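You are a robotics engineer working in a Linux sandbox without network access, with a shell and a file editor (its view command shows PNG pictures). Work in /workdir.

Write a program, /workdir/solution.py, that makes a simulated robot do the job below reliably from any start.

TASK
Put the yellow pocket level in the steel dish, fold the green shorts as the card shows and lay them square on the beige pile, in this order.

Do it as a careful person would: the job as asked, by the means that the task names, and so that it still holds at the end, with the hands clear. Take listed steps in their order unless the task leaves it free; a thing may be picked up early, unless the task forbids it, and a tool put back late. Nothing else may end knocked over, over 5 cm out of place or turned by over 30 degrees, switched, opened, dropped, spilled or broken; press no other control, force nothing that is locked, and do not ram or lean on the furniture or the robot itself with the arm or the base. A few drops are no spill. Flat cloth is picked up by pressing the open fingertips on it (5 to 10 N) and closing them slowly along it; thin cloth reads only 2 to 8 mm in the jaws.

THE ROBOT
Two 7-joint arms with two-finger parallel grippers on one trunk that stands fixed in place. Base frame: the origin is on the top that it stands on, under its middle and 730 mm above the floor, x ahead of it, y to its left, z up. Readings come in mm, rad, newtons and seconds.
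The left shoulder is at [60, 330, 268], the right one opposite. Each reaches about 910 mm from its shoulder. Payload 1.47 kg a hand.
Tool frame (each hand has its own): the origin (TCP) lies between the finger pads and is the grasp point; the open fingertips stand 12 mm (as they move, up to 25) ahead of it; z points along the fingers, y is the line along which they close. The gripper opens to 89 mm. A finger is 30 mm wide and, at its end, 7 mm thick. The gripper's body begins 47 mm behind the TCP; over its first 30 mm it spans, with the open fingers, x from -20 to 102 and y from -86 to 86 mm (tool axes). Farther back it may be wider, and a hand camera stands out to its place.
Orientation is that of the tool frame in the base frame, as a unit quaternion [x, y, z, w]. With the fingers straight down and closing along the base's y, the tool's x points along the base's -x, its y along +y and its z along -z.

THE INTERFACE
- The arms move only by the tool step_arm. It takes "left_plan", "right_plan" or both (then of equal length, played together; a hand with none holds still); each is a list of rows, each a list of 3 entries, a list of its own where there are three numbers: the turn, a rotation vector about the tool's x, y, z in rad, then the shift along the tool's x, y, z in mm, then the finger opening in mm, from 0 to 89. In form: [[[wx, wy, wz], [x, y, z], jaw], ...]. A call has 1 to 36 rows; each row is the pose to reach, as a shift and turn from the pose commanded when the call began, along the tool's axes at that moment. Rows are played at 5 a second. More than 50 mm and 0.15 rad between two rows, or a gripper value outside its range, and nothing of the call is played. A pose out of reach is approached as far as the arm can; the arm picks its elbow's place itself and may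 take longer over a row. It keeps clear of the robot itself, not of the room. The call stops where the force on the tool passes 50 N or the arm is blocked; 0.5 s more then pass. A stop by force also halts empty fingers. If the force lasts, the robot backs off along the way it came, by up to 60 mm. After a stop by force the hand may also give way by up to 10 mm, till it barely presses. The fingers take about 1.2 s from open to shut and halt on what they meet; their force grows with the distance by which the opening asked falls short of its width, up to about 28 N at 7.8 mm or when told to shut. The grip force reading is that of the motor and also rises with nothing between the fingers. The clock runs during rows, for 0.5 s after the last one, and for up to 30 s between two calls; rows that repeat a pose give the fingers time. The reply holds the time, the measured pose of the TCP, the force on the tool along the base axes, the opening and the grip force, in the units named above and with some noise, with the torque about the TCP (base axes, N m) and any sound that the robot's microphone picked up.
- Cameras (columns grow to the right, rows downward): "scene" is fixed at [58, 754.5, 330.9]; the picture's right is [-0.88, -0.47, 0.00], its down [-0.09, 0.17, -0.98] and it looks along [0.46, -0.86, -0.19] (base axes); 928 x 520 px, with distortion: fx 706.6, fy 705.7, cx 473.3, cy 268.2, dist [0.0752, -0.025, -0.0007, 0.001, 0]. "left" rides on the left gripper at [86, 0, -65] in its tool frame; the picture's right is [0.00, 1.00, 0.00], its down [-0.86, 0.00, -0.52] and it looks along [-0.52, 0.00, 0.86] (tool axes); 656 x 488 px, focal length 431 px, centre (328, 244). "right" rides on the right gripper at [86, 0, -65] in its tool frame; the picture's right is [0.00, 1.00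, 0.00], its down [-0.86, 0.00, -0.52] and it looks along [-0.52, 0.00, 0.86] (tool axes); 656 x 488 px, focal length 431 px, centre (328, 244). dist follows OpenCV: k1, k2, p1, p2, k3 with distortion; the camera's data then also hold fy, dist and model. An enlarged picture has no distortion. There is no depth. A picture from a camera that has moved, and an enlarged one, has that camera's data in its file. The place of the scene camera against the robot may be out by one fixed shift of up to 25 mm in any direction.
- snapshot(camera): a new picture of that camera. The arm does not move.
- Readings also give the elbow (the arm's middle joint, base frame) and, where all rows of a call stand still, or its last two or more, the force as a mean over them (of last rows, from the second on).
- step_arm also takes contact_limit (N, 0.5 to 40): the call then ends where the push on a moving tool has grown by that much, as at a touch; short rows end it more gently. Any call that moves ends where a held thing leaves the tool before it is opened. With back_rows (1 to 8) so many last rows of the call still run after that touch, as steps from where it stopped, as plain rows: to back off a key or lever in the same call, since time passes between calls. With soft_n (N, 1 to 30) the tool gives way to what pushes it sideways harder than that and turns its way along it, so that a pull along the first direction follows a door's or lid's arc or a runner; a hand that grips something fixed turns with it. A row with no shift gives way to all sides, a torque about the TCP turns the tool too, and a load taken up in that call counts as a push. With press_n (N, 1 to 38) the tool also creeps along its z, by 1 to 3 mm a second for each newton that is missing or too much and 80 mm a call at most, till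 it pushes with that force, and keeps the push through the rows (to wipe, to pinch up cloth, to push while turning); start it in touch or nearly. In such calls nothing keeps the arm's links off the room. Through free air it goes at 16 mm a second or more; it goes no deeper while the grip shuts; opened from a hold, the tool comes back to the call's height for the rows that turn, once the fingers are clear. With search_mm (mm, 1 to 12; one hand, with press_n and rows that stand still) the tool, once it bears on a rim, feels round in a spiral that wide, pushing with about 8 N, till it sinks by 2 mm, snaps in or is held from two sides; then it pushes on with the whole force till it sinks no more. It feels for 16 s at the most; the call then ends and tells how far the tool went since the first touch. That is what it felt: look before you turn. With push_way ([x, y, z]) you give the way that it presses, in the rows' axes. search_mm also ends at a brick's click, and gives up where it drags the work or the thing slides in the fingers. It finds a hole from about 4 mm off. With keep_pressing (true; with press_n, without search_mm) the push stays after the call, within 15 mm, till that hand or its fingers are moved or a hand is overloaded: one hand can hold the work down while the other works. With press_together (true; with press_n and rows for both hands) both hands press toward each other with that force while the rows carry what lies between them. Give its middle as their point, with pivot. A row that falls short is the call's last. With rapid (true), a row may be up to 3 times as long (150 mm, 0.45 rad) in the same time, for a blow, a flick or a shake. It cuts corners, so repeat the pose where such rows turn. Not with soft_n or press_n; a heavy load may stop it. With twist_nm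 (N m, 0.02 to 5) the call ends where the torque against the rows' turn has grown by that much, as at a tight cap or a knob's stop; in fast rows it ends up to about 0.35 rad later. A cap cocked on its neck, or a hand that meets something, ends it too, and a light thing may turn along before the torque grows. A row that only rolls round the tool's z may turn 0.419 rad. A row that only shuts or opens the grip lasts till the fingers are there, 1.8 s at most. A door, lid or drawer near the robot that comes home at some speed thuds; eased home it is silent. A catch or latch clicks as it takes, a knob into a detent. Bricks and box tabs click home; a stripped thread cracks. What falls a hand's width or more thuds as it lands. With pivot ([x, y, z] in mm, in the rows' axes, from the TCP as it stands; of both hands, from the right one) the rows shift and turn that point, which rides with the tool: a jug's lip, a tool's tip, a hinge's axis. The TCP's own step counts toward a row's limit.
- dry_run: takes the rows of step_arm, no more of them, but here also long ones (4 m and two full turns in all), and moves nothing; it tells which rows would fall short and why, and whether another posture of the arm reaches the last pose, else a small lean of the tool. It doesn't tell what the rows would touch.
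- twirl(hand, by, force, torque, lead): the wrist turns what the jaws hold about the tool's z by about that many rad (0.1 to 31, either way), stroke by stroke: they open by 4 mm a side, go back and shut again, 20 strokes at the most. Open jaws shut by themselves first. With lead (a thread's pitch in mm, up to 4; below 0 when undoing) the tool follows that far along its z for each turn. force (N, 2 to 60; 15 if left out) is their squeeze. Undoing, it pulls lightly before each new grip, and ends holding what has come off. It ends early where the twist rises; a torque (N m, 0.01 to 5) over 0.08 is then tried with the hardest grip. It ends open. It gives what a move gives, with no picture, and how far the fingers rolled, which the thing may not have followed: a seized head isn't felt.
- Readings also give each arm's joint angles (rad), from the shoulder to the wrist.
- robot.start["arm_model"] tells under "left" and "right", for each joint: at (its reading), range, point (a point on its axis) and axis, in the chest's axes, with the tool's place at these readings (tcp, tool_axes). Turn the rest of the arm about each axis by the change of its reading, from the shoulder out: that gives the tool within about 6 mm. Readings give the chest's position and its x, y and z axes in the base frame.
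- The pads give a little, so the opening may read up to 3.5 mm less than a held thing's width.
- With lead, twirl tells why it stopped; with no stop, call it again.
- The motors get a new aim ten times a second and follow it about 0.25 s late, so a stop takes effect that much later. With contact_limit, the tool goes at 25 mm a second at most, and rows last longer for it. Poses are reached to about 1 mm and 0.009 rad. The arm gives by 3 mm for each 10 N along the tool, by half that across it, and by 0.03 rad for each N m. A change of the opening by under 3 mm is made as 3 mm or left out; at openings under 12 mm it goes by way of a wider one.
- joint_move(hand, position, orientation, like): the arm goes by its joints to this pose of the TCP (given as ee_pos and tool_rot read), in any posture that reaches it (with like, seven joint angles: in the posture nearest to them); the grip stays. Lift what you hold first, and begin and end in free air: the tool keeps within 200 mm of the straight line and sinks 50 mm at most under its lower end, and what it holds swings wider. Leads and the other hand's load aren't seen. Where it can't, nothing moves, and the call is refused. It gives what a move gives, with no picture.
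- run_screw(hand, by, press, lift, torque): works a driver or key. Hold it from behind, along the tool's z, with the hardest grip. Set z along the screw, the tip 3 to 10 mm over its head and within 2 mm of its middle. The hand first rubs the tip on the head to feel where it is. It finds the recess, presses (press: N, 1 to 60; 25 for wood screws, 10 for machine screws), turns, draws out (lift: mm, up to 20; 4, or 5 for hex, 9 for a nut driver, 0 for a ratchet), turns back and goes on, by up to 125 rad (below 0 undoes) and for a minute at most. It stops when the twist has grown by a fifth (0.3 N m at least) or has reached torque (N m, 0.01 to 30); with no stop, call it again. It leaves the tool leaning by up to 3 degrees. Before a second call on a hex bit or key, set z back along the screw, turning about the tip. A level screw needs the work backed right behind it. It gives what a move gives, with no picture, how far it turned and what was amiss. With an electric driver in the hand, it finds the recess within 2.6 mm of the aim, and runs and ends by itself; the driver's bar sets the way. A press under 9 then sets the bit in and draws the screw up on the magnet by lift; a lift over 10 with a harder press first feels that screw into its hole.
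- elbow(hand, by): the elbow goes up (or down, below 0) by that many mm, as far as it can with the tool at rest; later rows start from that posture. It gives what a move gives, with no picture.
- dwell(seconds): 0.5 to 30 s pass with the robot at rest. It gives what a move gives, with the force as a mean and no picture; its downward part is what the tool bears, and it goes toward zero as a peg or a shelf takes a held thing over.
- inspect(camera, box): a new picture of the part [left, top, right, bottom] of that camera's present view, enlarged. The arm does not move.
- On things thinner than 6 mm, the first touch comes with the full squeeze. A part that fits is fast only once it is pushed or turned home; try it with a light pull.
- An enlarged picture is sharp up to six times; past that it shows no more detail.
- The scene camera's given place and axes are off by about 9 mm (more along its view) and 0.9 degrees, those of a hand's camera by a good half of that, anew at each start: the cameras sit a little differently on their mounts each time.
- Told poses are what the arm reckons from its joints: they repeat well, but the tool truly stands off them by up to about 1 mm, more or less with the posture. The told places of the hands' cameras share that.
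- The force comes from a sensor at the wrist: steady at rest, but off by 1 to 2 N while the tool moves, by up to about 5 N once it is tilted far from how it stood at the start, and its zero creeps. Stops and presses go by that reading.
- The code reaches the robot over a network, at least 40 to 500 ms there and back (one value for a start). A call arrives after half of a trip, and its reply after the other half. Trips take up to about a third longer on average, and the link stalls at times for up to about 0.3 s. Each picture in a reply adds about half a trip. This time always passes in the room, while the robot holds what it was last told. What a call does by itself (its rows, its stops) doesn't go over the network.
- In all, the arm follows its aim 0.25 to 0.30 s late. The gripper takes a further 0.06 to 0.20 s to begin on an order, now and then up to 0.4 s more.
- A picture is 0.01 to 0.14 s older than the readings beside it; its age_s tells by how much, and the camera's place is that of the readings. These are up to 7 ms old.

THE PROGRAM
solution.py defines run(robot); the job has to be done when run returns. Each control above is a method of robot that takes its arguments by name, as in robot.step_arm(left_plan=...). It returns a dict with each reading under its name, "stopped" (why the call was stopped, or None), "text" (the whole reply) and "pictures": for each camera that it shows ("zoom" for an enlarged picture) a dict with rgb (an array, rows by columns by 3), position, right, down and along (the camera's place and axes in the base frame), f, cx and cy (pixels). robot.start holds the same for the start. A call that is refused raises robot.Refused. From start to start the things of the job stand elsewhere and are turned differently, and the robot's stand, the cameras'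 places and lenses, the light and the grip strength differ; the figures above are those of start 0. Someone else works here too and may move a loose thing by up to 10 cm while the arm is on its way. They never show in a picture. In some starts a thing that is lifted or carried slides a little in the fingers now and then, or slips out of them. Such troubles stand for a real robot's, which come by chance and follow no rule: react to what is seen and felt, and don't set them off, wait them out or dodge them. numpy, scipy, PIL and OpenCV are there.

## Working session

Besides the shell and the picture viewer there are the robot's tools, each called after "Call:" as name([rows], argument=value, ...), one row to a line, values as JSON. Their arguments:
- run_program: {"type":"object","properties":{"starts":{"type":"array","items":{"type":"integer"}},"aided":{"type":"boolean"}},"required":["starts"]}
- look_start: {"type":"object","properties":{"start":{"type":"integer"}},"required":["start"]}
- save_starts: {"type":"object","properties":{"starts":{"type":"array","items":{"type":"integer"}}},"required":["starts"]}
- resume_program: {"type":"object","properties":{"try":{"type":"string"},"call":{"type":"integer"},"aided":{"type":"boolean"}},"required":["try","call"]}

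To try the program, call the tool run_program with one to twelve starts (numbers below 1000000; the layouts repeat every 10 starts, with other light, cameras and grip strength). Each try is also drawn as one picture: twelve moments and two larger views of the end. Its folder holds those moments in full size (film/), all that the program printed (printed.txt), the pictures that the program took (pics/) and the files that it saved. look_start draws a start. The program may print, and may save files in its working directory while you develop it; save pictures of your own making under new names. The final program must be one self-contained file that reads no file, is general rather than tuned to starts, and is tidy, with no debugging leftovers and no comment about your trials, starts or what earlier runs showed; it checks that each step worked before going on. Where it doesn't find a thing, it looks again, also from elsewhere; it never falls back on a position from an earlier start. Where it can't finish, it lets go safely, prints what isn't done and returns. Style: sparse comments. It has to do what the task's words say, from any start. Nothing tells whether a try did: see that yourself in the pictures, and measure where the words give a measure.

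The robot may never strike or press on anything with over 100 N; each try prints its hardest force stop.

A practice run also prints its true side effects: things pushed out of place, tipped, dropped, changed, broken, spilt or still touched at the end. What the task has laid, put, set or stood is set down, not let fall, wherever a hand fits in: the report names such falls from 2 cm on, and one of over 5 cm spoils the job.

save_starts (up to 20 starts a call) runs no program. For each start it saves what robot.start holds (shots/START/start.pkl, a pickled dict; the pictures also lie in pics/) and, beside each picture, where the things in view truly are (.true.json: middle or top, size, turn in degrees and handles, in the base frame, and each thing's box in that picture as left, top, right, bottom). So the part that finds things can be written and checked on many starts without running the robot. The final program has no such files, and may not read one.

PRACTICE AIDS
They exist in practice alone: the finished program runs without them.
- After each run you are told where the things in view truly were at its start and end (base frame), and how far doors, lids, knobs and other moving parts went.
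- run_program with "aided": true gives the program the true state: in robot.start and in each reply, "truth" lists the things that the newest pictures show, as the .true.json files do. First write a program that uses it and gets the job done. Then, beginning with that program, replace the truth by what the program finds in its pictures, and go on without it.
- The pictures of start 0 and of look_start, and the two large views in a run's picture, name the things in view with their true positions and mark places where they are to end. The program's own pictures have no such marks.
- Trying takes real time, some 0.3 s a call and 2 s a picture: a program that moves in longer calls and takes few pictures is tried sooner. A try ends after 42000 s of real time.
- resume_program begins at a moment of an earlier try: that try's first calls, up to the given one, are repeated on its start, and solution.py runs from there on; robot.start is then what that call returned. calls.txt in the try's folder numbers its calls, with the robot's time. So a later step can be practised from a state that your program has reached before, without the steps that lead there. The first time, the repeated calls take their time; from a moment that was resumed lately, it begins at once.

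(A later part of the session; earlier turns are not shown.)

```bash
cd /workdir; wc -l src/*; cat src/f_job.py
```

```text
  145 src/a_geo.py
  165 src/b_see.py
  138 src/c_cloth.py
  250 src/d_arms.py
  200 src/e_site.py
  649 src/f_job.py
    6 src/variants.py
  104 src/z_dev.py
 1657 total


# The job

Grip = namedtuple("Grip", "point heading jaw")
SURVEY = (("right", (300, -330)), ("left", (330, 80)), ("left", (300, 560)))
SEARCH = (("right", (200, -200)), ("right", (260, -580)), ("left", (430, 330)), ("left", (200, 680)), ("right", (440, -120)))


def fingertips(jaw):
    """How far the fingertips stand ahead of the TCP."""
    return 25 - 13 * (jaw / OPEN) ** 2


def heap_middle(view):
    heap = shorts_in(view, 30)
    return None if heap is None else middle(heap)


def level_middle(view):
    level = find_level(view)
    return level and level.origin


class Job:
    def __init__(self, robot):
        self.arms = Arms(robot)
        self.site = self.level = self.shorts_at = self.view = self.pile_before = None
        self.missed, self.tried, self.waist_lays = [], [], 0
        self.drag = np.zeros(3)  # how the last fold shifted and turned the pile
        self.doubled = None  # while the legs lie on each other, the way to the waistband's loose end

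    def travel(self, goal):
        """Parks the idle hand and takes the others to their goals."""
        idle = {hand: parking(hand) for hand in HANDS if hand not in goal and not self.arms.holds(hand)}
        self.arms.travel({**idle, **goal})

    def look_down(self, xy, hand=None, height=660, heading=0):
        hand = hand or ("left" if xy[1] > -110 else "right")
        self.travel({hand: (*aimed(at(xy, height), heading), OPEN)})
        self.view = self.arms.look(hand)
        return self.view

    def calibrate(self, hand, xy, locate):
        """Finds how a camera sits on its mount, from one thing seen with the hand turned two ways."""
        views = [self.look_down(xy, hand, 580, heading) for heading in (-SIDE[hand] * 90, 0)]
        places = [locate(view) for view in views]
        if all(place is not None for place in places):
            shift = np.linalg.solve((views[0].R[:2, :2] - views[1].R[:2, :2]).T, places[1] - places[0])
            log("calibrate", hand, shift, places, [v.pos for v in views])  #dev
            if norm(shift) < 18:
                self.arms.camera_shift[hand] += shift

    def survey(self):
        views, card, dish, pile = [], None, None, None
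        for hand, xy in SURVEY + SEARCH:
            view = self.look_down(xy, hand)
            views.append(view)
            self.level = self.level or find_level(view)
            pile = pile or find_pile(view)
            dish = dish or find_dish(view, xy, 330)
            if self.shorts_at is None:
                self.shorts_at = heap_middle(view)
            if len(views) >= len(SURVEY):
                card = card or find_card(views[1:])
            if card and dish and pile and self.level and self.shorts_at is not None:
                break
        log("survey", *map(fs, (card, dish, pile, self.level)), self.shorts_at)  #dev
        if not (card and dish and pile):
            raise Trouble("the card, the dish and the pile were not all found")
        self.site = Site(self.arms.chain, card, dish, pile)
        if self.shorts_at is not None:
            self.calibrate("left", np.clip(self.shorts_at, [310, 0], [380, 200]), heap_middle)
        if self.level:
            self.calibrate("right", np.clip(self.level.origin, [290, -450], [400, -150]), level_middle)

    # The level

    def seek(self, find, near, height):
        """Looks for a thing where it was last seen, then all over the table."""
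        spots = [(None, np.maximum(near.origin, [260, -900]), height)] if near else []
        for hand, xy, z in spots + [(hand, xy, 660) for hand, xy in SURVEY[:2] + SEARCH]:
            found = find(self.look_down(xy, hand, z), xy)
            if found:
                return found
        return None

    def level_is_in(self):
        dish = self.seek(lambda view, xy: find_dish(view, xy, 260), self.site.dish, 470)
        if not dish:
            raise Trouble("the dish is not to be seen")
        self.site.dish = dish
        self.level = find_level(self.view) or self.seek(lambda view, xy: find_level(view), self.level, 470)
        if not self.level:
            raise Trouble("the level is not to be seen")
        ends = self.level.out([[32, 0], [-32, 0]])
        log("level", fs(self.level), "dish", fs(dish), dish.beyond(ends, DISH)); tr(self, "level", "dish")  #dev
        return (dish.beyond(ends, DISH) < -2).all()

    def level_grip(self, heading):
        """The grip nearest the level's middle with both fingers on its side of the dish's rim, and the height for it."""
        level, dish = self.level, self.site.dish
        heading = min((level.yaw, level.yaw + 180), key=lambda h: abs(wrap(h - heading)))
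        outside = np.sign(dish.beyond(level.origin, DISH))
        best = 6.0, Grip(level.origin, heading, 44), 47.0
        for shift in (0, 12, -12, 24, -24):
            for jaw in (48, 32):
                pads = [(shift + x, side * (jaw / 2 + y)) for x in (-15, 0, 15) for y in (0, 7) for side in (1, -1)]
                room = min((outside * dish.beyond(level.out(pads), DISH)).min(), 14) + 0.1 * (jaw - abs(shift))
                if room > best[0]:
                    best = room, Grip(level.out([shift, 0]), heading, jaw), 29.0
        return best[1:]

    def level_way(self, hand, grip, z):
        """The goals that lift the level, carry it over the dish and set it down."""
        dish, shift = self.site.dish, (grip.point - self.level.origin) @ way(grip.heading)
        headings = sorted(dish.yaw + np.array([0, 180, 90, -90]),
                          key=lambda h: abs(self.arms.chain[hand].spin(dish.origin, h)) + 400 * abs(way(h) @ dish.axes[1]))
        held = self.arms.chain[hand].leaning(at(grip.point, z), tool(grip.heading))
        for heading in headings:
            spot, R = dish.origin + shift * way(heading), turn("z", heading - grip.heading) @ held
            goals = [{hand: (at(grip.point, z + 51), held)}, {hand: (at(spot, z + 51), R)}, {hand: (at(spot, z + 3),)}]
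            if self.arms.reaches({hand: (at(grip.point, z), tool(grip.heading))}, *goals):
                return goals
        raise Trouble("the hand can't take the level to the dish")

    def over_level(self):
        """Brings a hand over the level from where it can take it to the dish."""
        chains, level = self.arms.chain, self.level
        for hand in sorted(HANDS, key=lambda h: max(norm(f.origin - chains[h].shoulder[:2]) for f in (level, self.site.dish))):
            for heading in sorted((level.yaw, level.yaw + 180), key=lambda h: abs(chains[hand].spin(level.origin, h))):
                grip, z = self.level_grip(heading)
                with suppress(Trouble):
                    self.hover({hand: grip._replace(jaw=OPEN)}, 130)
                    self.level_way(hand, grip, z)
                    return hand, heading
        raise Trouble("no hand reaches the level")

    def move_level(self, slack):
        """Takes the level to the dish, or back again if it comes to rest on the rim."""
        arms = self.arms
        for _ in range(4):
            hand, heading = self.over_level()
            seen, before = find_level(arms.look(hand)), self.level
            if not seen:
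                return
            self.level = seen
            if norm(seen.origin - before.origin) < 20:
                break
        grip, z = self.level_grip(heading)
        lift, across, down = self.level_way(hand, grip, z)
        if not arms.go({hand: (at(grip.point, 64), tool(grip.heading), grip.jaw)}, hold=1):
            return
        arms.lower(hand, z, 6)
        if arms.pos(hand)[2] < z + 8:
            arms.go({hand: (None, None, 0)}, hold=1)
        note(self, "level gripped")  #dev
        if 12 < arms.gap(hand) < 38 and arms.holds(hand):
            arms.go(lift, across, step=30, hold=1)
            if arms.gap(hand) > 12:
                arms.lower(hand, down[hand][0][2], 4)
            if arms.gap(hand) > 12 and arms.pos(hand)[2] > z + 13 + slack:
                arms.go(across, lift, step=30, hold=1)
                arms.lower(hand, z, 4)
            self.level = Frame(arms.pos(hand), 0)
        note(self, "level carried")  #dev
        arms.go({hand: (None, None, max(arms.gap(hand), 18) + 14)}, {hand: (arms.pos(hand) + [0, 0, 60],)})

    def put_level(self):
        for slack in (0, 0, 5, 10, 10, 10):
            if self.level_is_in():
                return
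            self.move_level(slack)
        if not self.level_is_in():
            raise Trouble("the level won't go into the dish")

    # Handling cloth

    def hover(self, grips, height=170):
        if any(off_wall(grip.point[0], grip.heading) < 10 for grip in grips.values()):
            raise Trouble("a grip is too near the wall")
        self.travel({hand: (at(grip.point, height), tool(grip.heading), grip.jaw) for hand, grip in grips.items()})
        if not self.arms.ready_for({hand: (at(grip.point, self.site.floor(grip.point) + 28),) for hand, grip in grips.items()}):
            raise Trouble("the hands can't get down to their grips")

    def hover_any(self, choices, height=170):
        """Goes to the first of several sets of grips that the hands can get to."""
        for grips in choices:
            with suppress(Trouble):
                self.hover(grips, height)
                return grips
        raise Trouble("the hands can't get to their grips")

    def touch(self, grips, press, thick=0):
        """Sets the fingertips down on cloth."""
        arms = self.arms
        low = {hand: (at(g.point, self.site.floor(g.point) + fingertips(g.jaw) + 11 + thick), tool(g.heading), g.jaw) for hand, g in grips.items()}
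        arms.go({hand: (p + [0, 0, 48], R, jaw) for hand, (p, R, jaw) in low.items()}, low)
        if GHOST: return  #dev
        for _ in range(3):
            arms.play({hand: [(*arms.told[hand], arms.jaw[hand])] * 3 for hand in grips}, press_n=press)
            note(self, "touch")  #dev
            if all(arms.force(hand)[2] > 0.6 * press for hand in grips):
                break

    def shutting(self, hand):
        """Rows that close the fingers slowly."""
        (p, R), jaws = self.arms.told[hand], [*np.linspace(self.arms.jaw[hand], 14, 8)[1:], 0, 0, 0]
        return [(p + 0.6 * (k % 2 == 0) * R[:, 0], R, jaw) for k, jaw in enumerate(jaws)]

    def pinch(self, grips, press=8, thick=0):
        arms = self.arms
        for _ in range(2):
            self.touch(grips, press, thick)
            rows = {hand: self.shutting(hand) for hand in grips}
            if GHOST: arms.play(rows); return  #dev
            arms.play(rows, press_n=press)
            note(self, "pinched")  #dev
            grips = {hand: grip for hand, grip in grips.items() if not arms.holds(hand)}
            if not grips:
                return
            arms.go({hand: (arms.pos(hand) + [0, 0, 45],) for hand in grips})
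            grips = {hand: grip._replace(jaw=min(grip.jaw + 14, OPEN)) for hand, grip in grips.items()}
            press += 2
        raise Trouble("the fingers caught no cloth")

    def tips_at(self, hand, grip, z):
        """The goal that puts the fingertips at a height over a spot."""
        R = self.arms.chain[hand].leaning(at(grip.point, z + fingertips(grip.jaw)), tool(grip.heading))
        return {hand: (at(grip.point, z) - fingertips(grip.jaw) * R[:, 2], R, grip.jaw)}

    def nip(self, hand, grip):
        """Catches the top layer alone, by closing the fingers a little lower each time."""
        arms, floor = self.arms, self.site.floor(grip.point)
        for height in (17, 13, 9, 5, 2):
            arms.go(self.tips_at(hand, grip, floor + 50), self.tips_at(hand, grip, floor + height), hold=1)
            arms.play({hand: self.shutting(hand)})
            note(self, "nipped %d" % height)  #dev
            if arms.holds(hand) and arms.gap(hand) > 2.5:
                return True
            arms.go({hand: (None, None, grip.jaw)})
        return False

    def handiest(self, grip):
        """A grip for either hand and either way round, the easiest first."""
        choices = []
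        for hand in HANDS:
            chain = self.arms.chain[hand]
            for spin in (chain.spin(grip.point, grip.heading + flip) for flip in (0, 180)):
                heading = chain.bearing(grip.point) + spin
                choices.append((self.site.strain(hand, grip.point, heading) + abs(spin) / 200, {hand: grip._replace(heading=heading)}))
        return [grips for _, grips in sorted(choices, key=lambda choice: choice[0])]

    def stroke(self, grip, shift, press):
        """Slides cloth along under the fingertips."""
        arms = self.arms
        (hand, grip), = self.hover_any(self.handiest(grip), 120).items()
        self.touch({hand: grip}, press)
        arms.go({hand: (arms.pos(hand) + at(shift, 0), tool(grip.heading))}, step=12, hold=1, **pressing(press))
        note(self, "stroked")  #dev
        arms.go({hand: (arms.pos(hand) + [0, 0, 45],)})

    def goals(self, frame, stations):
        arms = self.arms

        def pose(x, y, z, heading):
            xy = frame.out([x, y])
            return at(xy, max(z, self.site.floor(xy) + 34)), tool(frame.yaw + heading)

        goals = [{hand: pose(*entry) for hand, entry in station.items()} for station in stations]
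        if any(arms.pos(hand)[2] < 100 < goal[0][2] for hand, goal in goals[0].items()):
            goals.insert(0, {hand: (at(arms.pos(hand), max(arms.pos(hand)[2], 115)),) for hand in goals[0]})
        return goals

    def room_for(self, lay):
        """The best frame in which the arms can carry out a lay."""
        tried = []
        for frame in self.site.places(lay):
            if self.arms.reaches(*self.goals(frame, lay.stations)):
                return frame
            tried.append(frame)
        return tried[0]

    def carry(self, frame, stations, step=44):
        arms, goals = self.arms, self.goals(frame, stations)
        reached = arms.go(*goals, step=step, hold=1)
        note(self, "carried")  #dev
        if not all(arms.holds(hand) for hand in stations[0]):
            raise Trouble("the cloth slipped out of the fingers")
        if not reached and any(norm(arms.pos(hand) - goal[0]) > 40 for hand, goal in goals[-1].items()):
            raise Trouble("the hands were held up")

    def spacing(self):
        return norm(self.arms.pos("left") - self.arms.pos("right"))

    def hang_and_lay(self, make_lay, span, most, step):
        """Lifts the cloth with both hands, draws them apart till it is taut, and lays it down."""
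        frame = self.room_for(make_lay(most))
        self.carry(frame, make_lay(span).stations[:1])
        self.arms.take_stock(HANDS)
        while span < most:
            tension = (self.arms.force("right") - self.arms.force("left")) @ unit(self.arms.pos("left") - self.arms.pos("right")) / 2
            if tension > 1.1:
< truncated lines 313-383 >

    def take_corner(self, hand, corner, top_only=False):
        heading = self.hover_any({hand: grip} for grip in self.corner_grips(hand, corner))[hand].heading
        grip = min(self.corner_grips(hand, self.closer_look(hand, corner)), key=lambda grip: abs(wrap(grip.heading - heading)))
        on_pile = self.site.off_pile(grip.point) < 0
        if (top_only or on_pile) and self.nip(hand, grip):
            return
        if on_pile:
            raise Trouble("the fingers caught no cloth")
        self.pinch({hand: grip})

    def outline_on_pile(self):
        outline = self.whole_outline(self.site.pile.out(middle(FOLDED)), PILE_TOP + 12, 560)
        if GHOST: return outline  #dev
        return next(iter(self.view.outlines(self.view.clear_green(), PILE_TOP + 12)), outline)

    def take_off_pile(self):
        """Lifts the shorts by the waistband's top layer alone, so that the folds fall open."""
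        pile = self.site.pile
        x, y = pile.into(outermost(self.outline_on_pile(), pile.yaw - 20).point)
        spots = [pile.out([min(x - 14, 256) - back, y + 24]) for back in range(0, 81, 20)]
        for spot in [spot for spot in spots if self.site.clear(spot)][:2] or spots[-1:]:
            grip = Grip(spot, pile.yaw + 90, 40)
            self.hover({"left": grip}, 140)
            if self.nip("left", grip):
                self.arms.go({"left": (at(spot, 250),)}, {"left": (at(spot - [60, 40] @ pile.axes, 560),)}, step=40)
                glance(self)  #dev
                return
        raise Trouble("the shorts won't come off the pile")

    def take_up(self, outline):
        """Takes the shorts by a corner, and tells with which hand."""
        site = self.site
        if site.off_pile(middle(outline)) < 0:
            self.take_off_pile()
            return "left"
        corners = [outermost(outline, (self.doubled or 0) + direction) for direction in (0, 40, -40, -90, 90, 180)]
        corner = min([*self.waist_of(outline), *corners], key=lambda c: (
            not site.clear(c.point), sum(norm(c.point - point) < 20 for point in self.tried) // 2, site.off_pile(c.point) < 0))
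        self.tried.append(corner.point)
        hand = "right" if site.strain("right", corner.point) < 12 else "left"
        self.take_corner(hand, corner, self.doubled is not None)
        return hand

    def untangle(self, hand):
        """Hanging by one corner brings out the next: from the waist to one hem, then to the other, and back to the waist."""
        self.doubled, self.tried, self.waist_lays = None, [], 0
        for _ in range(3):
            other, side = OTHER[hand], SIDE[hand]
            self.travel({})
            frame = self.room_for(trail_lay(hand))
            self.carry(frame, trail_lay(hand).stations)
            ghost(self, "T", frame, side)  #dev
            outline = self.outline_below(frame.out([0, -side * 70]), other, 480)
            keep(self, "T", outline)  #dev
            self.take_corner(other, outermost(outline, frame.yaw - side * 90))
            frame = self.hang_and_lay(lambda span: diagonal_lay(hand, span), min(self.spacing(), 480), 480, 40)
            self.release([hand])
            ghost(self, "B", frame, side)  #dev
            outline = self.outline_below(frame.out([-190, side * 40]), hand, 620)
            keep(self, "B", outline)  #dev
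            if find_waist(outline, frame.yaw + 180):
                self.release([other])
                return middle(outline)
            corner = outermost(outline, frame.yaw + 180 - side * 30)
            x, y = frame.into(corner.point)
            if area(outline) < 95000 and self.site.clear(corner.point):
                # So small a patch means that both legs have come along together.
                self.release([other])
                self.take_corner(hand, corner, True)
            elif x < -160 and side * y > -40 and self.site.clear(corner.point):
                self.take_corner(hand, corner)
                frame = self.hang_and_lay(hem_lay, min(self.spacing(), 480), 480, 40)
                self.release(HANDS)
                ghost(self, "H", frame)  #dev
                return frame.out([230, 0])
            else:
                hand = other
        raise Trouble("no hem corner came free")

    def waist_grips(self, corners):
        """Grips on the two ends of the waistband, with each camera toward the other hand."""
        chord, grips = unit(corners[1].point - corners[0].point), []
        for corner, edge, side in ((corners[0], corners[0].ahead, 1), (corners[1], corners[1].behind, -1)):
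            edge = edge if side * edge @ chord > 0.75 else side * chord
            grips.append(Grip(corner.point + 22 * edge + 22 * side * perp(edge), angle(edge), 56))
        return grips

    def lay_by_waist(self, corners):
        hands = HANDS if corners[0].point[1] > corners[1].point[1] else HANDS[::-1]
        self.hover(dict(zip(hands, self.waist_grips(corners))))
        corners = [self.closer_look(hand, corner) for hand, corner in zip(hands, corners)]
        self.pinch(dict(zip(hands, self.waist_grips(corners))))
        frame = self.hang_and_lay(waist_lay, min(self.spacing(), 310) - 10, 335, 12)
        self.release(HANDS)
        ghost(self, "C", frame)  #dev
        return frame

    def waist_of(self, outline):
        """The two corners of the waistband, or none if it doesn't lie open."""
        if self.doubled is not None or self.site.off_pile(middle(outline)) < 0:
            return ()
        return next(filter(None, (find_waist(outline, direction) for direction in (0, -35, 35, 180))), ())

    def spread(self):
        """Returns a frame on the waistband of the flat shorts, and their inner hem corners in it."""
        holding = next(filter(self.arms.holds, HANDS), None)
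        outline = self.whole_outline(self.untangle(holding) if holding else self.shorts_at)
        keep(self, "H" if holding else "A", outline)  #dev
        while self.arms.last["time_s"] < 1.25 * PATIENCE:
            waist = self.waist_of(outline)
            if not waist or self.waist_lays == 2 or not all(self.site.clear(grip.point) for grip in self.waist_grips(waist)):
                outline = self.whole_outline(self.untangle(self.take_up(outline)))
                keep(self, "H", outline)  #dev
                continue
            self.waist_lays += 1
            frame = self.lay_by_waist(waist)
            outline = self.whole_outline(frame.out([-235, 0]))
            keep(self, "C", outline)  #dev
            waist = find_waist(outline, frame.yaw)
            if waist:
                body = Frame((waist[0].point + waist[1].point) / 2, angle(waist[1].point - waist[0].point) - 90)
                hems = inner_hems(self.view, body)
                hems = ghost_hems(hems)  #dev
                widths = np.abs([span_at(body.into(outline), x) for x in (-200, -330)])
                log("spread", fs(body), "area %.0f" % area(outline), "widths", widths.ravel(), "hems", None if hems is None else hems.ravel())  #dev
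                if hems is not None and area(outline) > 169000 and widths.min() > 178:
                    return body, hems
        raise Trouble("the shorts won't lie flat")

    # Folding

    def leg_on_leg(self, body, hems):
        """Lifts the shorts by their centre line, so that the legs hang together, and lays them down so."""
        for _ in range(2):
            (x_left, y_left), (x_right, y_right) = hems
            if y_left - y_right < 40 and abs(x_left - x_right) < 14:
                break
            side = 1 if x_left > x_right else -1
            if abs(x_left - x_right) < 14:
                side = min((side, -side), key=lambda s: self.site.strain("left", body.out(hems[::s][1] + [24, 0])) // 3)
            short, long = hems[::side]
            start, end = body.out(short + [32, side * 32]), body.out(long + [32, side * 48])
            self.stroke(Grip(start, body.yaw, 20), end - start, 5)
            self.hover({"left": Grip(body.out(long + [30, 0]), body.yaw, OPEN)}, 210)
            hems = inner_hems(self.arms.look("left"), body, long[1] + side * 8)
            hems = ghost_hems(hems, True); log("   hems", None if hems is None else hems.ravel())  #dev
            if hems is None:
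                raise Trouble("the hems have got out of shape")
        hem = body.out([hems[:, 0].max() + 24, hems[:, 1].mean()])
        grips = {"left": Grip(hem, body.yaw, np.clip(hems[0, 1] - hems[1, 1] + 56, 70, OPEN)),
                 "right": Grip(body.out([-29, 0]), body.yaw + 180, 50)}
        self.hover(grips, 120)
        self.pinch(grips)
        frame = self.hang_and_lay(centre_lay, self.spacing() + 10, 450, 14)
        self.release(HANDS)
        self.doubled = frame.yaw - 30
        ghost(self, "D", frame)  #dev
        return frame

    def take_fold(self, frame, drawn):
        """Pinches the shorts at both ends of the second fold, and tells where the right hand is from the left one.

        The fold's slant sets the width of the folded pair, which also grows as it is drawn along.
        """
        outline = self.whole_outline(frame.out([-10, -110]), 8, 620)
        edge = folded_edge(outline, frame.yaw)
        local = edge.into(outline)
        length, width, (hem, inseam) = -local[:, 0].min(), -span_at(local, -275)[0], span_at(local, -400)
        keep(self, "D", outline); log("leg on leg", fs(edge), "length %.0f width %.0f area %.0f" % (length, width, area(outline)), np.array([span_at(local, x) for x in (-30, -150, -275, -400)]).ravel())  #dev
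        if not (445 < length < 505 and 250 < width < 295 and 100000 < area(outline) < 126000
                and span_at(local, -30)[0] > -212 and span_at(local, -150)[0] > -266 and -50 < inseam < 15):
            raise Trouble("the legs don't lie on each other")
        slant = np.clip(13 + 0.65 * (np.ptp(FOLDED_BOX[:, 1]) + hem - np.interp(drawn, [20, 140], [4, 35])), 3, 26)
        left = np.array([-252 + V.get("shift", 0.5) * (slant - 13), -26.0])
        right = left - [slant, max(width - 76, 174)]
        log("   slant %.0f drawn %.0f" % (slant, drawn), left, right)  #dev
        grips = {hand: Grip(edge.out(point), edge.yaw + 90, V.get("jaw", 76)) for hand, point in zip(HANDS, (left, right))}
        self.hover(grips, 120)
        self.pinch(grips, 9, 6)
        return right - left

    def halve(self, frame):
        """Lets the shorts hang from the second fold, lays them down with the waist on top and draws them square on the pile."""
        arms, site = self.arms, self.site
        self.pile_before = find_pile(self.look_down(site.pile.out(middle(FOLDED)), "left", 560 + PILE_TOP)) or site.pile
        # A pile that has been dragged along once will most likely be so again.
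        site.pile = self.pile_before.moved(0.7 * self.drag)
        tracks = list(site.tracks(half_lay([-15, -190])))
        lay = half_lay(self.take_fold(frame, norm(tracks[0][0][0].out(middle(FOLDED)) - site.pile.out(middle(FOLDED)))))
        arms.go({hand: (at(arms.pos(hand), lay.stations[0][hand][2]),) for hand in HANDS}, step=40, hold=1)
        arms.take_stock(HANDS)
        held = lay.stations[-1]

        def feasible(track):
            return arms.reaches(*self.goals(track[0][0], lay.stations), *(self.goals(frame, [held])[0] for frame in track[0][-2:]))

        together, alone = next(filter(feasible, tracks), tracks[0])
        log("track", *map(fs, (*together, alone[0], site.pile)))  #dev
        self.carry(together[0], lay.stations[:2], 32)
        self.carry(together[0], lay.stations[2:], 36)
        if norm(together[0].origin - alone[0].origin) > 6:  #dev
            glance(self)  #dev
        self.draw(together, held)
        arms.go({"right": (at(arms.pos("right"), site.floor(arms.pos("right")[:2]) + HOLD),)})
        arrived = norm(alone[0].origin - alone[-1].origin) < 3
        self.release(HANDS if arrived else ["right"], back=40)
        arms.go({"right": (arms.pos("right") + [120, -170, 50],)})
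        if not arrived:
            glance(self)  #dev
            self.draw(alone, {"left": held["left"]})
            self.release(["left"])
        ghost(self, "F", site.pile)  #dev

    def draw(self, frames, station):
        self.arms.go(*(self.goals(frame, [station])[0] for frame in frames[1:]), step=20, hold=1)
        note(self, "drawn")  #dev
        if not all(self.arms.holds(hand) for hand in station):
            raise Trouble("the cloth slipped out of the fingers")

    def check_fold(self, slack):
        outline = self.outline_on_pile()
        pile = self.site.pile = pile_under(self.view, self.site.pile)
        self.drag = np.r_[self.pile_before.into(pile.origin), wrap(pile.yaw - self.pile_before.yaw)]
        keep(self, "F", outline, pile.out(FOLDED), z=PILE_TOP + 12); log("   drag", self.drag)  #dev
        if untidiness(outline, pile) > slack:
            raise Trouble("the shorts don't lie neatly on the pile")
        return pile.into(outline)

    def pat_down(self, local):
        """Presses the corners of the folded shorts flat."""
        pile = self.site.pile
        waist, hem = (local[np.argmax(local @ way(direction))] for direction in (-20, -72))
        spots = (waist + [-16, 16], 6), (hem + [-20, 18], 4), ([16, -232], 11), ([30, -38], 11), ([238, -32], 8), (waist + [-30, 40], 6)
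        self.hover({"left": Grip(pile.out(spots[0][0]), pile.yaw, 36)}, 140)
        for spot, height in spots:
            over_it, near_it, on_it = (self.tips_at("left", Grip(pile.out(spot), pile.yaw, 36), PILE_TOP + z) for z in (62, 25, height))
            self.arms.go(over_it, near_it, on_it, hold=2)
            note(self, "pat")  #dev
            self.arms.go(over_it)

    def fold(self):
        """Folds till the result is neat, asking a little less of each further fold."""
        arms, slack, held_on = self.arms, -2, False
        for _ in range(20):
            try:
                self.halve(self.leg_on_leg(*self.spread()))
                slack += 2
                self.pat_down(self.check_fold(slack + 8))
                self.check_fold(slack)
                again(self)  #dev
                return
            except (Trouble, arms.robot.Refused) as why:
                print("Setback with the shorts:", why)
                log("TROUBLE", why); troubled(self)  #dev
                # Shorts that still hang from one hand are untangled from there, but not twice running.
                held_on = not held_on and [arms.pos(hand)[2] > 120 for hand in HANDS if arms.holds(hand)] == [True]
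                if not held_on:
                    self.let_go()
            if arms.last["time_s"] > PATIENCE:
                break
        raise Trouble("the shorts are not folded neatly on the pile")


def run(robot):
    setup(robot); robot = Spy(robot)  #dev
    job = Job(robot)
    try:
        job.survey()
        job.put_level()
        job.fold()
        job.put_level()
    except (Trouble, robot.Refused) as why:
        print("Not done:", why)
    job.let_go()
```

```bash
cd /workdir; sed -n 305,390p src/f_job.py; cat src/d_arms.py
```

```text
            span = min(span + step, most)
            self.carry(frame, make_lay(span).stations[:1])
        glance(self)  #dev
        self.carry(frame, make_lay(span).stations[1:2], 36)
        self.carry(frame, make_lay(span).stations[2:], 40)
        return frame

    def release(self, hands, back=60):
        arms = self.arms
        arms.go({hand: (None, None, 44) for hand in hands}, {hand: (arms.pos(hand) - back * arms.told[hand][1][:, 2],) for hand in hands}, step=30)

    def let_go(self):
        """Sets down whatever the hands hold, over free table, and lifts them."""
        arms = self.arms
        holding = [hand for hand in HANDS if arms.holds(hand)]
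        if holding and self.site and any(arms.pos(hand)[2] > 120 for hand in holding):
            with suppress(Trouble):
                self.travel({})
                self.carry(self.room_for(loose_lay(holding)), loose_lay(holding).stations, 30)
        if holding:
            self.release(holding)
        arms.go({hand: (at(arms.pos(hand), max(arms.pos(hand)[2], SAFE)), None, OPEN) for hand in HANDS})

    def outline_below(self, xy, hand, height):
        outline = shorts_in(self.look_down(xy, hand, height))
        outline = ghost_outline(self, outline)  #dev
        if outline is None:
            raise Trouble("the shorts are not where they should be")
        return outline

    def whole_outline(self, xy, z=6, height=680):
        """Looks at the shorts till all of them are in view."""
        for spot in (xy, *(xy for _, xy in SURVEY + SEARCH)):
            for _ in range(3):
                outline = shorts_in(self.look_down(np.clip(spot, [170, -600], [420, 700]), None, height), z)
                outline = ghost_outline(self, outline)  #dev
                if outline is None:
                    break
                self.shorts_at = spot = middle(outline)
                if self.view.shows(outline, z).mean() > 0.97:
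                    break
            if outline is not None:
                return outline
        raise Trouble("the shorts are not to be seen")

    # Spreading

    def corner_grips(self, hand, corner):
        """Grips on a corner, the handiest first."""
        point, ahead, behind = corner
        if abs(ahead @ behind) < 0.6:
            grips = [Grip(point + 22 * edge + 18 * side * perp(edge), angle(edge), 54) for edge, side in ((ahead, 1), (behind, -1))]
        else:
            inward = unit(perp(ahead) - perp(behind) + ahead + behind)
            grips = [Grip(point + 27 * inward, angle(inward) + flip, 46) for flip in (0, 180)]
        return sorted(grips, key=lambda grip: abs(self.arms.chain[hand].spin(grip.point, grip.heading)))

    def closer_look(self, hand, corner):
        view = self.arms.look(hand)
        if GHOST: return corner  #dev
        patches = [patch for patch in view.outlines(view.green(), self.site.floor(corner.point) + 5) if area(patch) > 2000]
        patches.sort(key=lambda patch: norm(patch - corner.point).min())
        seen = patches and (corner_near(patches[0], corner.point) or corner_near(patches[0], corner.point, 70))
        if not seen and any(norm(corner.point - point) < 15 for point in self.missed):
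            return corner
        if not seen:
            self.missed.append(corner.point)
            raise Trouble("the corner is no longer there")
        log("   corner", hand, corner.point, "->", seen.point, "%.0f" % np.degrees(np.arccos(seen.ahead @ seen.behind)))  #dev
        return seen

    def take_corner(self, hand, corner, top_only=False):
        heading = self.hover_any({hand: grip} for grip in self.corner_grips(hand, corner))[hand].heading
        grip = min(self.corner_grips(hand, self.closer_look(hand, corner)), key=lambda grip: abs(wrap(grip.heading - heading)))
        on_pile = self.site.off_pile(grip.point) < 0
        if (top_only or on_pile) and self.nip(hand, grip):
            return
        if on_pile:
            raise Trouble("the fingers caught no cloth")
        self.pinch({hand: grip})

    def outline_on_pile(self):
        outline = self.whole_outline(self.site.pile.out(middle(FOLDED)), PILE_TOP + 12, 560)
        if GHOST: return outline  #dev
        return next(iter(self.view.outlines(self.view.clear_green(), PILE_TOP + 12)), outline)



# The arms

class Chain:
    """One arm's joints and reach."""

    def __init__(self, start, hand):
        model, chest = start["arm_model"][hand], np.array(start["chest position"], float)
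        self.side, self.home, self.range = SIDE[hand], np.array(model["at"]), np.array(model["range"])
        self.points = np.array(model["point"]) + chest
        self.axes = np.array([unit(axis) for axis in model["axis"]])
        self.tcp, self.R = np.array(model["tcp"]) + chest, Rot.from_matrix(np.array(model["tool_axes"]).T).as_matrix()
        self.shoulder = self.points[0]

    def forward(self, q):
        R, t = np.eye(3), np.zeros(3)
        for joint, point in zip(Rot.from_rotvec(self.axes * (q - self.home)[:, None]).as_matrix(), self.points):
            t = t + R @ (point - joint @ point)
            R = R @ joint
        return R @ self.tcp + t, R @ self.R

    def bearing(self, p):
        d = np.asarray(p)[..., :2] - self.shoulder[:2]
        return np.degrees(np.arctan2(d[..., 1], d[..., 0]))

    def spin(self, p, heading):
        """About what the last joint reads."""
        return wrap(heading - self.bearing(p))

    def posture(self, p, R):
        """Joint angles with the elbow up."""
        wrist = p - WRIST * R[:, 2]
        rest = self.side * np.radians([-self.bearing(wrist), 0, 0, 0, 0, 0, self.spin(wrist, split(R)[0])]) + [0, -0.2, 0, 1.7, 0, 1.3, 0]
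        low, high = self.range[:, 0] + 0.06, self.range[:, 1] - 0.06
        rest = np.clip(rest, low + 0.01, high - 0.01)

        def miss(q):
            tcp, axes = self.forward(q)
            return np.r_[tcp - p, 300 * Rot.from_matrix(axes.T @ R).as_rotvec(), (q - rest) * [0.5, 0.02, 60, 0.02, 0.1, 0.02, 0.05]]

        return least_squares(miss, rest, bounds=(low, high), max_nfev=60).x

    def excess(self, p, pointing):
        """By how much the wrist would be too far from the shoulder or, below 0, too near to it."""
        d = p - WRIST * pointing - self.shoulder
        along = (d * pointing).sum(-1, keepdims=True)
        far = np.hypot(along[..., 0], norm(d - along * pointing) - WRIST_OFFSET) - WRIST_RANGE[1]
        near = norm(d[..., :2]) - WRIST_OFFSET * np.abs(pointing[..., 2]) - WRIST_RANGE[0] + np.maximum(0, 0.15 * d[..., 2])
        return np.where(far > 0, far, np.minimum(near, 0))

    def leaning(self, p, R):
        """The orientation nearest to R with which the arm reaches p."""
        sign, out = np.sign(self.excess(p, R[:, 2])), p[:2] - self.shoulder[:2]
        if sign == 0:
            return R
        low, high = 0.0, 62.0
        for _ in range(8):
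            mid = (low + high) / 2
            low, high = (mid, high) if sign * self.excess(p, swung(R, out, sign * mid)[:, 2]) > 0 else (low, mid)
        return swung(R, out, sign * high)


def aimed(eye, heading):
    """The tool pose that puts its camera at `eye`, looking straight down."""
    R = tool(heading) @ turn("y", CAMERA_TILT)
    return eye - R @ CAMERA_AT, R


def parking(hand):
    return np.array([300, SIDE[hand] * 440, 400]), tool(0), OPEN


class Arms:
    """Moves in the base frame. A goal maps hands to (position, orientation, jaw); None or nothing keeps what is."""

    def __init__(self, robot):
        self.robot, self.last = robot, robot.start
        self.chain = {hand: Chain(robot.start, hand) for hand in HANDS}
        self.jaw = {hand: min(self.gap(hand), OPEN) for hand in HANDS}
        self.told = {hand: self.measured(hand) for hand in HANDS}
        self.wanted = {hand: self.told[hand][1] for hand in HANDS}
        self.camera_shift = {hand: np.zeros(2) for hand in HANDS}
        self.tints = {hand: [] for hand in HANDS}

    def measured(self, hand):
        return np.array(self.last[hand + "_ee_pos"], float), Rot.from_quat(self.last[hand + "_tool_rot"]).as_matrix()

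    def pos(self, hand):
        return self.told[hand][0].copy()

    def gap(self, hand):
        return float(self.last[hand + "_finger_gap"])

    def force(self, hand):
        return np.array(self.last[hand + "_force"], float)

    def holds(self, hand):
        return self.jaw[hand] == 0 and self.gap(hand) > 1.5

    def look(self, hand):
        """Wide views teach the camera's colour cast, which a close one may not show."""
        view = View(self.robot.snapshot(camera=hand)["pictures"][hand], self.camera_shift[hand], self.tints[hand])
        if view.pos[2] > 400:
            self.tints[hand].append(view.tint)
        return view

    def plans(self, poses):
        plans = {}
        for hand, rows in poses.items():
            (p0, R0), last, plan = self.told[hand], np.zeros(3), []
            for p, R, jaw in rows:
                short = Rot.from_matrix(R0.T @ R).as_rotvec()
                last = min((short, short - 2 * np.pi * unit(short)), key=lambda by: norm(by - last))
                plan.append([last.tolist(), (R0.T @ (p - p0)).tolist(), float(jaw)])
            plans[hand + "_plan"] = plan
        return plans

    def play(self, poses, **options):
        """Plays rows of (position, orientation, jaw) and tells whether they were all reached."""
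        while any(poses.values()):
            count = min(next((i for i, row in enumerate(rows[:36]) if i and Rot.from_matrix(self.told[hand][1].T @ row[1]).magnitude() > 2.7), 36)
                        for hand, rows in poses.items())
            part, poses = {hand: rows[:count] for hand, rows in poses.items()}, {hand: rows[count:] for hand, rows in poses.items()}
            self.last = self.robot.step_arm(**self.plans(part), **options)
            reached = not self.last["stopped"] and "out of reach" not in self.last["text"]
            if not reached: log("   !!", self.last["stopped"], *[l for l in self.last["text"].split("\n") if "reach" in l][:3])  #dev
            for hand, rows in part.items():
                p, R, jaw = rows[-1]
                self.jaw[hand] = min(self.gap(hand), OPEN) if self.last["stopped"] and jaw != self.jaw[hand] else jaw
                self.told[hand] = (p, R) if reached and "press_n" not in options else self.measured(hand)
            if not reached:
                return False
        return True

    def leg(self, hand, start, end, count):
        """Rows between two poses, turning the way round that the last joint allows."""
        chain, rows = self.chain[hand], []
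        ends = []
        for p, R, jaw in (start, end):
            heading, swing = split(R)
            wrist = p - WRIST * R[:, 2]
            ends.append(np.r_[p, chain.bearing(wrist) + chain.spin(wrist, heading), swing, jaw])
        for v in np.linspace(*ends, count + 1):
            rows.append((v[:3], chain.leaning(v[:3], Rot.from_rotvec(v[4:7]).as_matrix() @ tool(v[3])), v[7]))
        return rows

    def route(self, goals, step, most_turn):
        """The rows that lead through the goals, and the orientations asked for at the end."""
        hands = sorted({hand for goal in goals for hand in goal})
        asked = {hand: (self.pos(hand), self.wanted[hand], self.jaw[hand]) for hand in hands}
        now, poses = {}, {hand: [] for hand in hands}
        for hand, (p, R, jaw) in asked.items():
            astray = Rot.from_matrix(self.told[hand][1].T @ self.chain[hand].leaning(p, R)).magnitude() > 0.012
            now[hand] = (p, self.told[hand][1] if astray else R, jaw)
        for goal in goals:
            asked = {hand: [old if new is None else np.array(new, float) for old, new in zip(asked[hand], (*goal.get(hand, ()), None, None, None))]
                     for hand in hands}
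            asked = {h: (np.array([*v[0][:2], max(v[0][2], -99 if most_turn == 0.5 else ghost_floor(self, h))]), *v[1:]) for h, v in asked.items()}  #dev
            count = max(1, int(np.ceil(max(norm(asked[hand][0] - now[hand][0]) for hand in hands) / step)))
            for _ in range(12):
                legs = {hand: self.leg(hand, now[hand], asked[hand], count) for hand in hands}
                worst = max(Rot.from_matrix(a[1].T @ b[1]).magnitude() for rows in legs.values() for a, b in zip(rows, rows[1:]))
                if worst <= most_turn:
                    break
                count = min(int(np.ceil(count * worst / most_turn)), 100)
            for hand in hands:
                poses[hand] += legs[hand][1:]
            now = asked
        return poses, {hand: asked[hand][1] for hand in hands}

    def go(self, *goals, step=48.0, hold=0, **options):
        poses, asked = self.route(goals, step, 0.38 if options.get("rapid") else 0.135)
        self.wanted.update(asked)
        return self.play({hand: rows + rows[-1:] * hold for hand, rows in poses.items()}, **options)

    def take_stock(self, hands):
        """After a press the hands are not quite where they were told to be; this is for when they are in free air again."""
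        for hand in hands:
            self.told[hand] = self.measured(hand)[0], self.told[hand][1]

    def lower(self, hand, z, limit):
        """Goes down to a height, or till a touch is felt twice at the same place."""
        free = self.force(hand)[2]
        for _ in range(5):
            before = self.pos(hand)[2]
            if self.go({hand: (at(self.pos(hand), z),)}, contact_limit=limit):
                return
            if not self.last["stopped"]:
                break
            if before - self.pos(hand)[2] < 3:
                return
        # Close to its own shoulder the arm only gets down in plain rows.
        while self.pos(hand)[2] > z + 1 and self.force(hand)[2] < free + limit / 2:
            if not self.go({hand: (at(self.pos(hand), max(z, self.pos(hand)[2] - 6)),)}, hold=1):
                return

    def reaches(self, *goals):
        poses = self.route(goals, 130, 0.5)[0]
        try:
            text = self.robot.dry_run(**self.plans({hand: rows[:36] for hand, rows in poses.items()}))["text"]
        except self.robot.Refused:
            return True
        if "short" in text: log("   ??", text.replace("\n", " / ")[:330])  #dev
        return "short" not in text

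    def ready_for(self, *goals):
        """Whether the hands can go on through the goals, if need be after a change of posture."""
        if self.reaches(*goals):
            return True
        for hand in goals[0]:
            self.jump(hand, self.pos(hand), self.wanted[hand])
        return self.reaches(*goals)

    def swing(self, hand, p, R):
        """Goes by the joints and tells whether the arm has ended in its usual posture."""
        lean = self.chain[hand].leaning(p, R)
        usual = self.chain[hand].posture(p, lean)
        self.last = self.robot.joint_move(hand=hand, position=p.tolist(), orientation=Rot.from_matrix(lean).as_quat().tolist(), like=usual.tolist())
        self.told[hand], self.wanted[hand] = self.measured(hand), R
        if np.abs(usual - self.last[hand + "_joint angles"])[:5].max() > 0.5: log("   !! posture", hand, np.degrees(usual).round(), np.degrees(self.last[hand + "_joint angles"]).round())  #dev
        return np.abs(usual - self.last[hand + "_joint angles"])[:5].max() < 1.0

    def jump(self, hand, p, R):
        with suppress(self.robot.Refused):
            if not self.swing(hand, p, R):
                self.swing(hand, *parking(hand)[:2])
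                self.swing(hand, p, R)
        if norm(self.pos(hand) - p) >= 10: log("   !! refused jump", hand, p)  #dev
        return norm(self.pos(hand) - p) < 10

    def away(self, hand, p, R, distance, by):
        return norm(self.pos(hand) - p) > distance or Rot.from_matrix(self.wanted[hand].T @ R).magnitude() > by

    def travel(self, goal):
        """Takes empty hands to their goals; long ways lead over a safe height and end in a fresh posture."""
        far = [hand for hand, (p, R, _) in goal.items() if self.away(hand, p, R, 130, 0.6)]
        heights = {hand: SAFE if hand in far else p[2] for hand, (p, _, _) in goal.items()}
        rise = {hand: (at(self.pos(hand), z), None, goal[hand][2]) for hand, z in heights.items() if self.pos(hand)[2] < min(z, SAFE) - 20}
        if rise:
            self.go(rise, step=100, hold=1, rapid=True)
        across = {hand: (at(goal[hand][0], max(goal[hand][0][2], SAFE)), goal[hand][1]) for hand in far}
        for _ in range(2):
            across = {hand: pose for hand, pose in across.items() if self.pos(hand)[2] < 110 or not self.jump(hand, *pose)}
        if across and not self.go(across):
            raise Trouble("a hand can't get to its place")
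        rest = {hand: (p, R, jaw) for hand, (p, R, jaw) in goal.items() if self.away(hand, p, R, 4, 0.02) or jaw != self.jaw[hand]}
        if rest and not self.go(rest, step=100, hold=1, rapid=True):
            raise Trouble("a hand can't get to its place")
        log("   q", *[(h[0], np.degrees(self.last[h + "_joint angles"]).round().astype(int).tolist()) for h in goal if abs(self.pos(h)[2] - 400) > 2])  #dev
```

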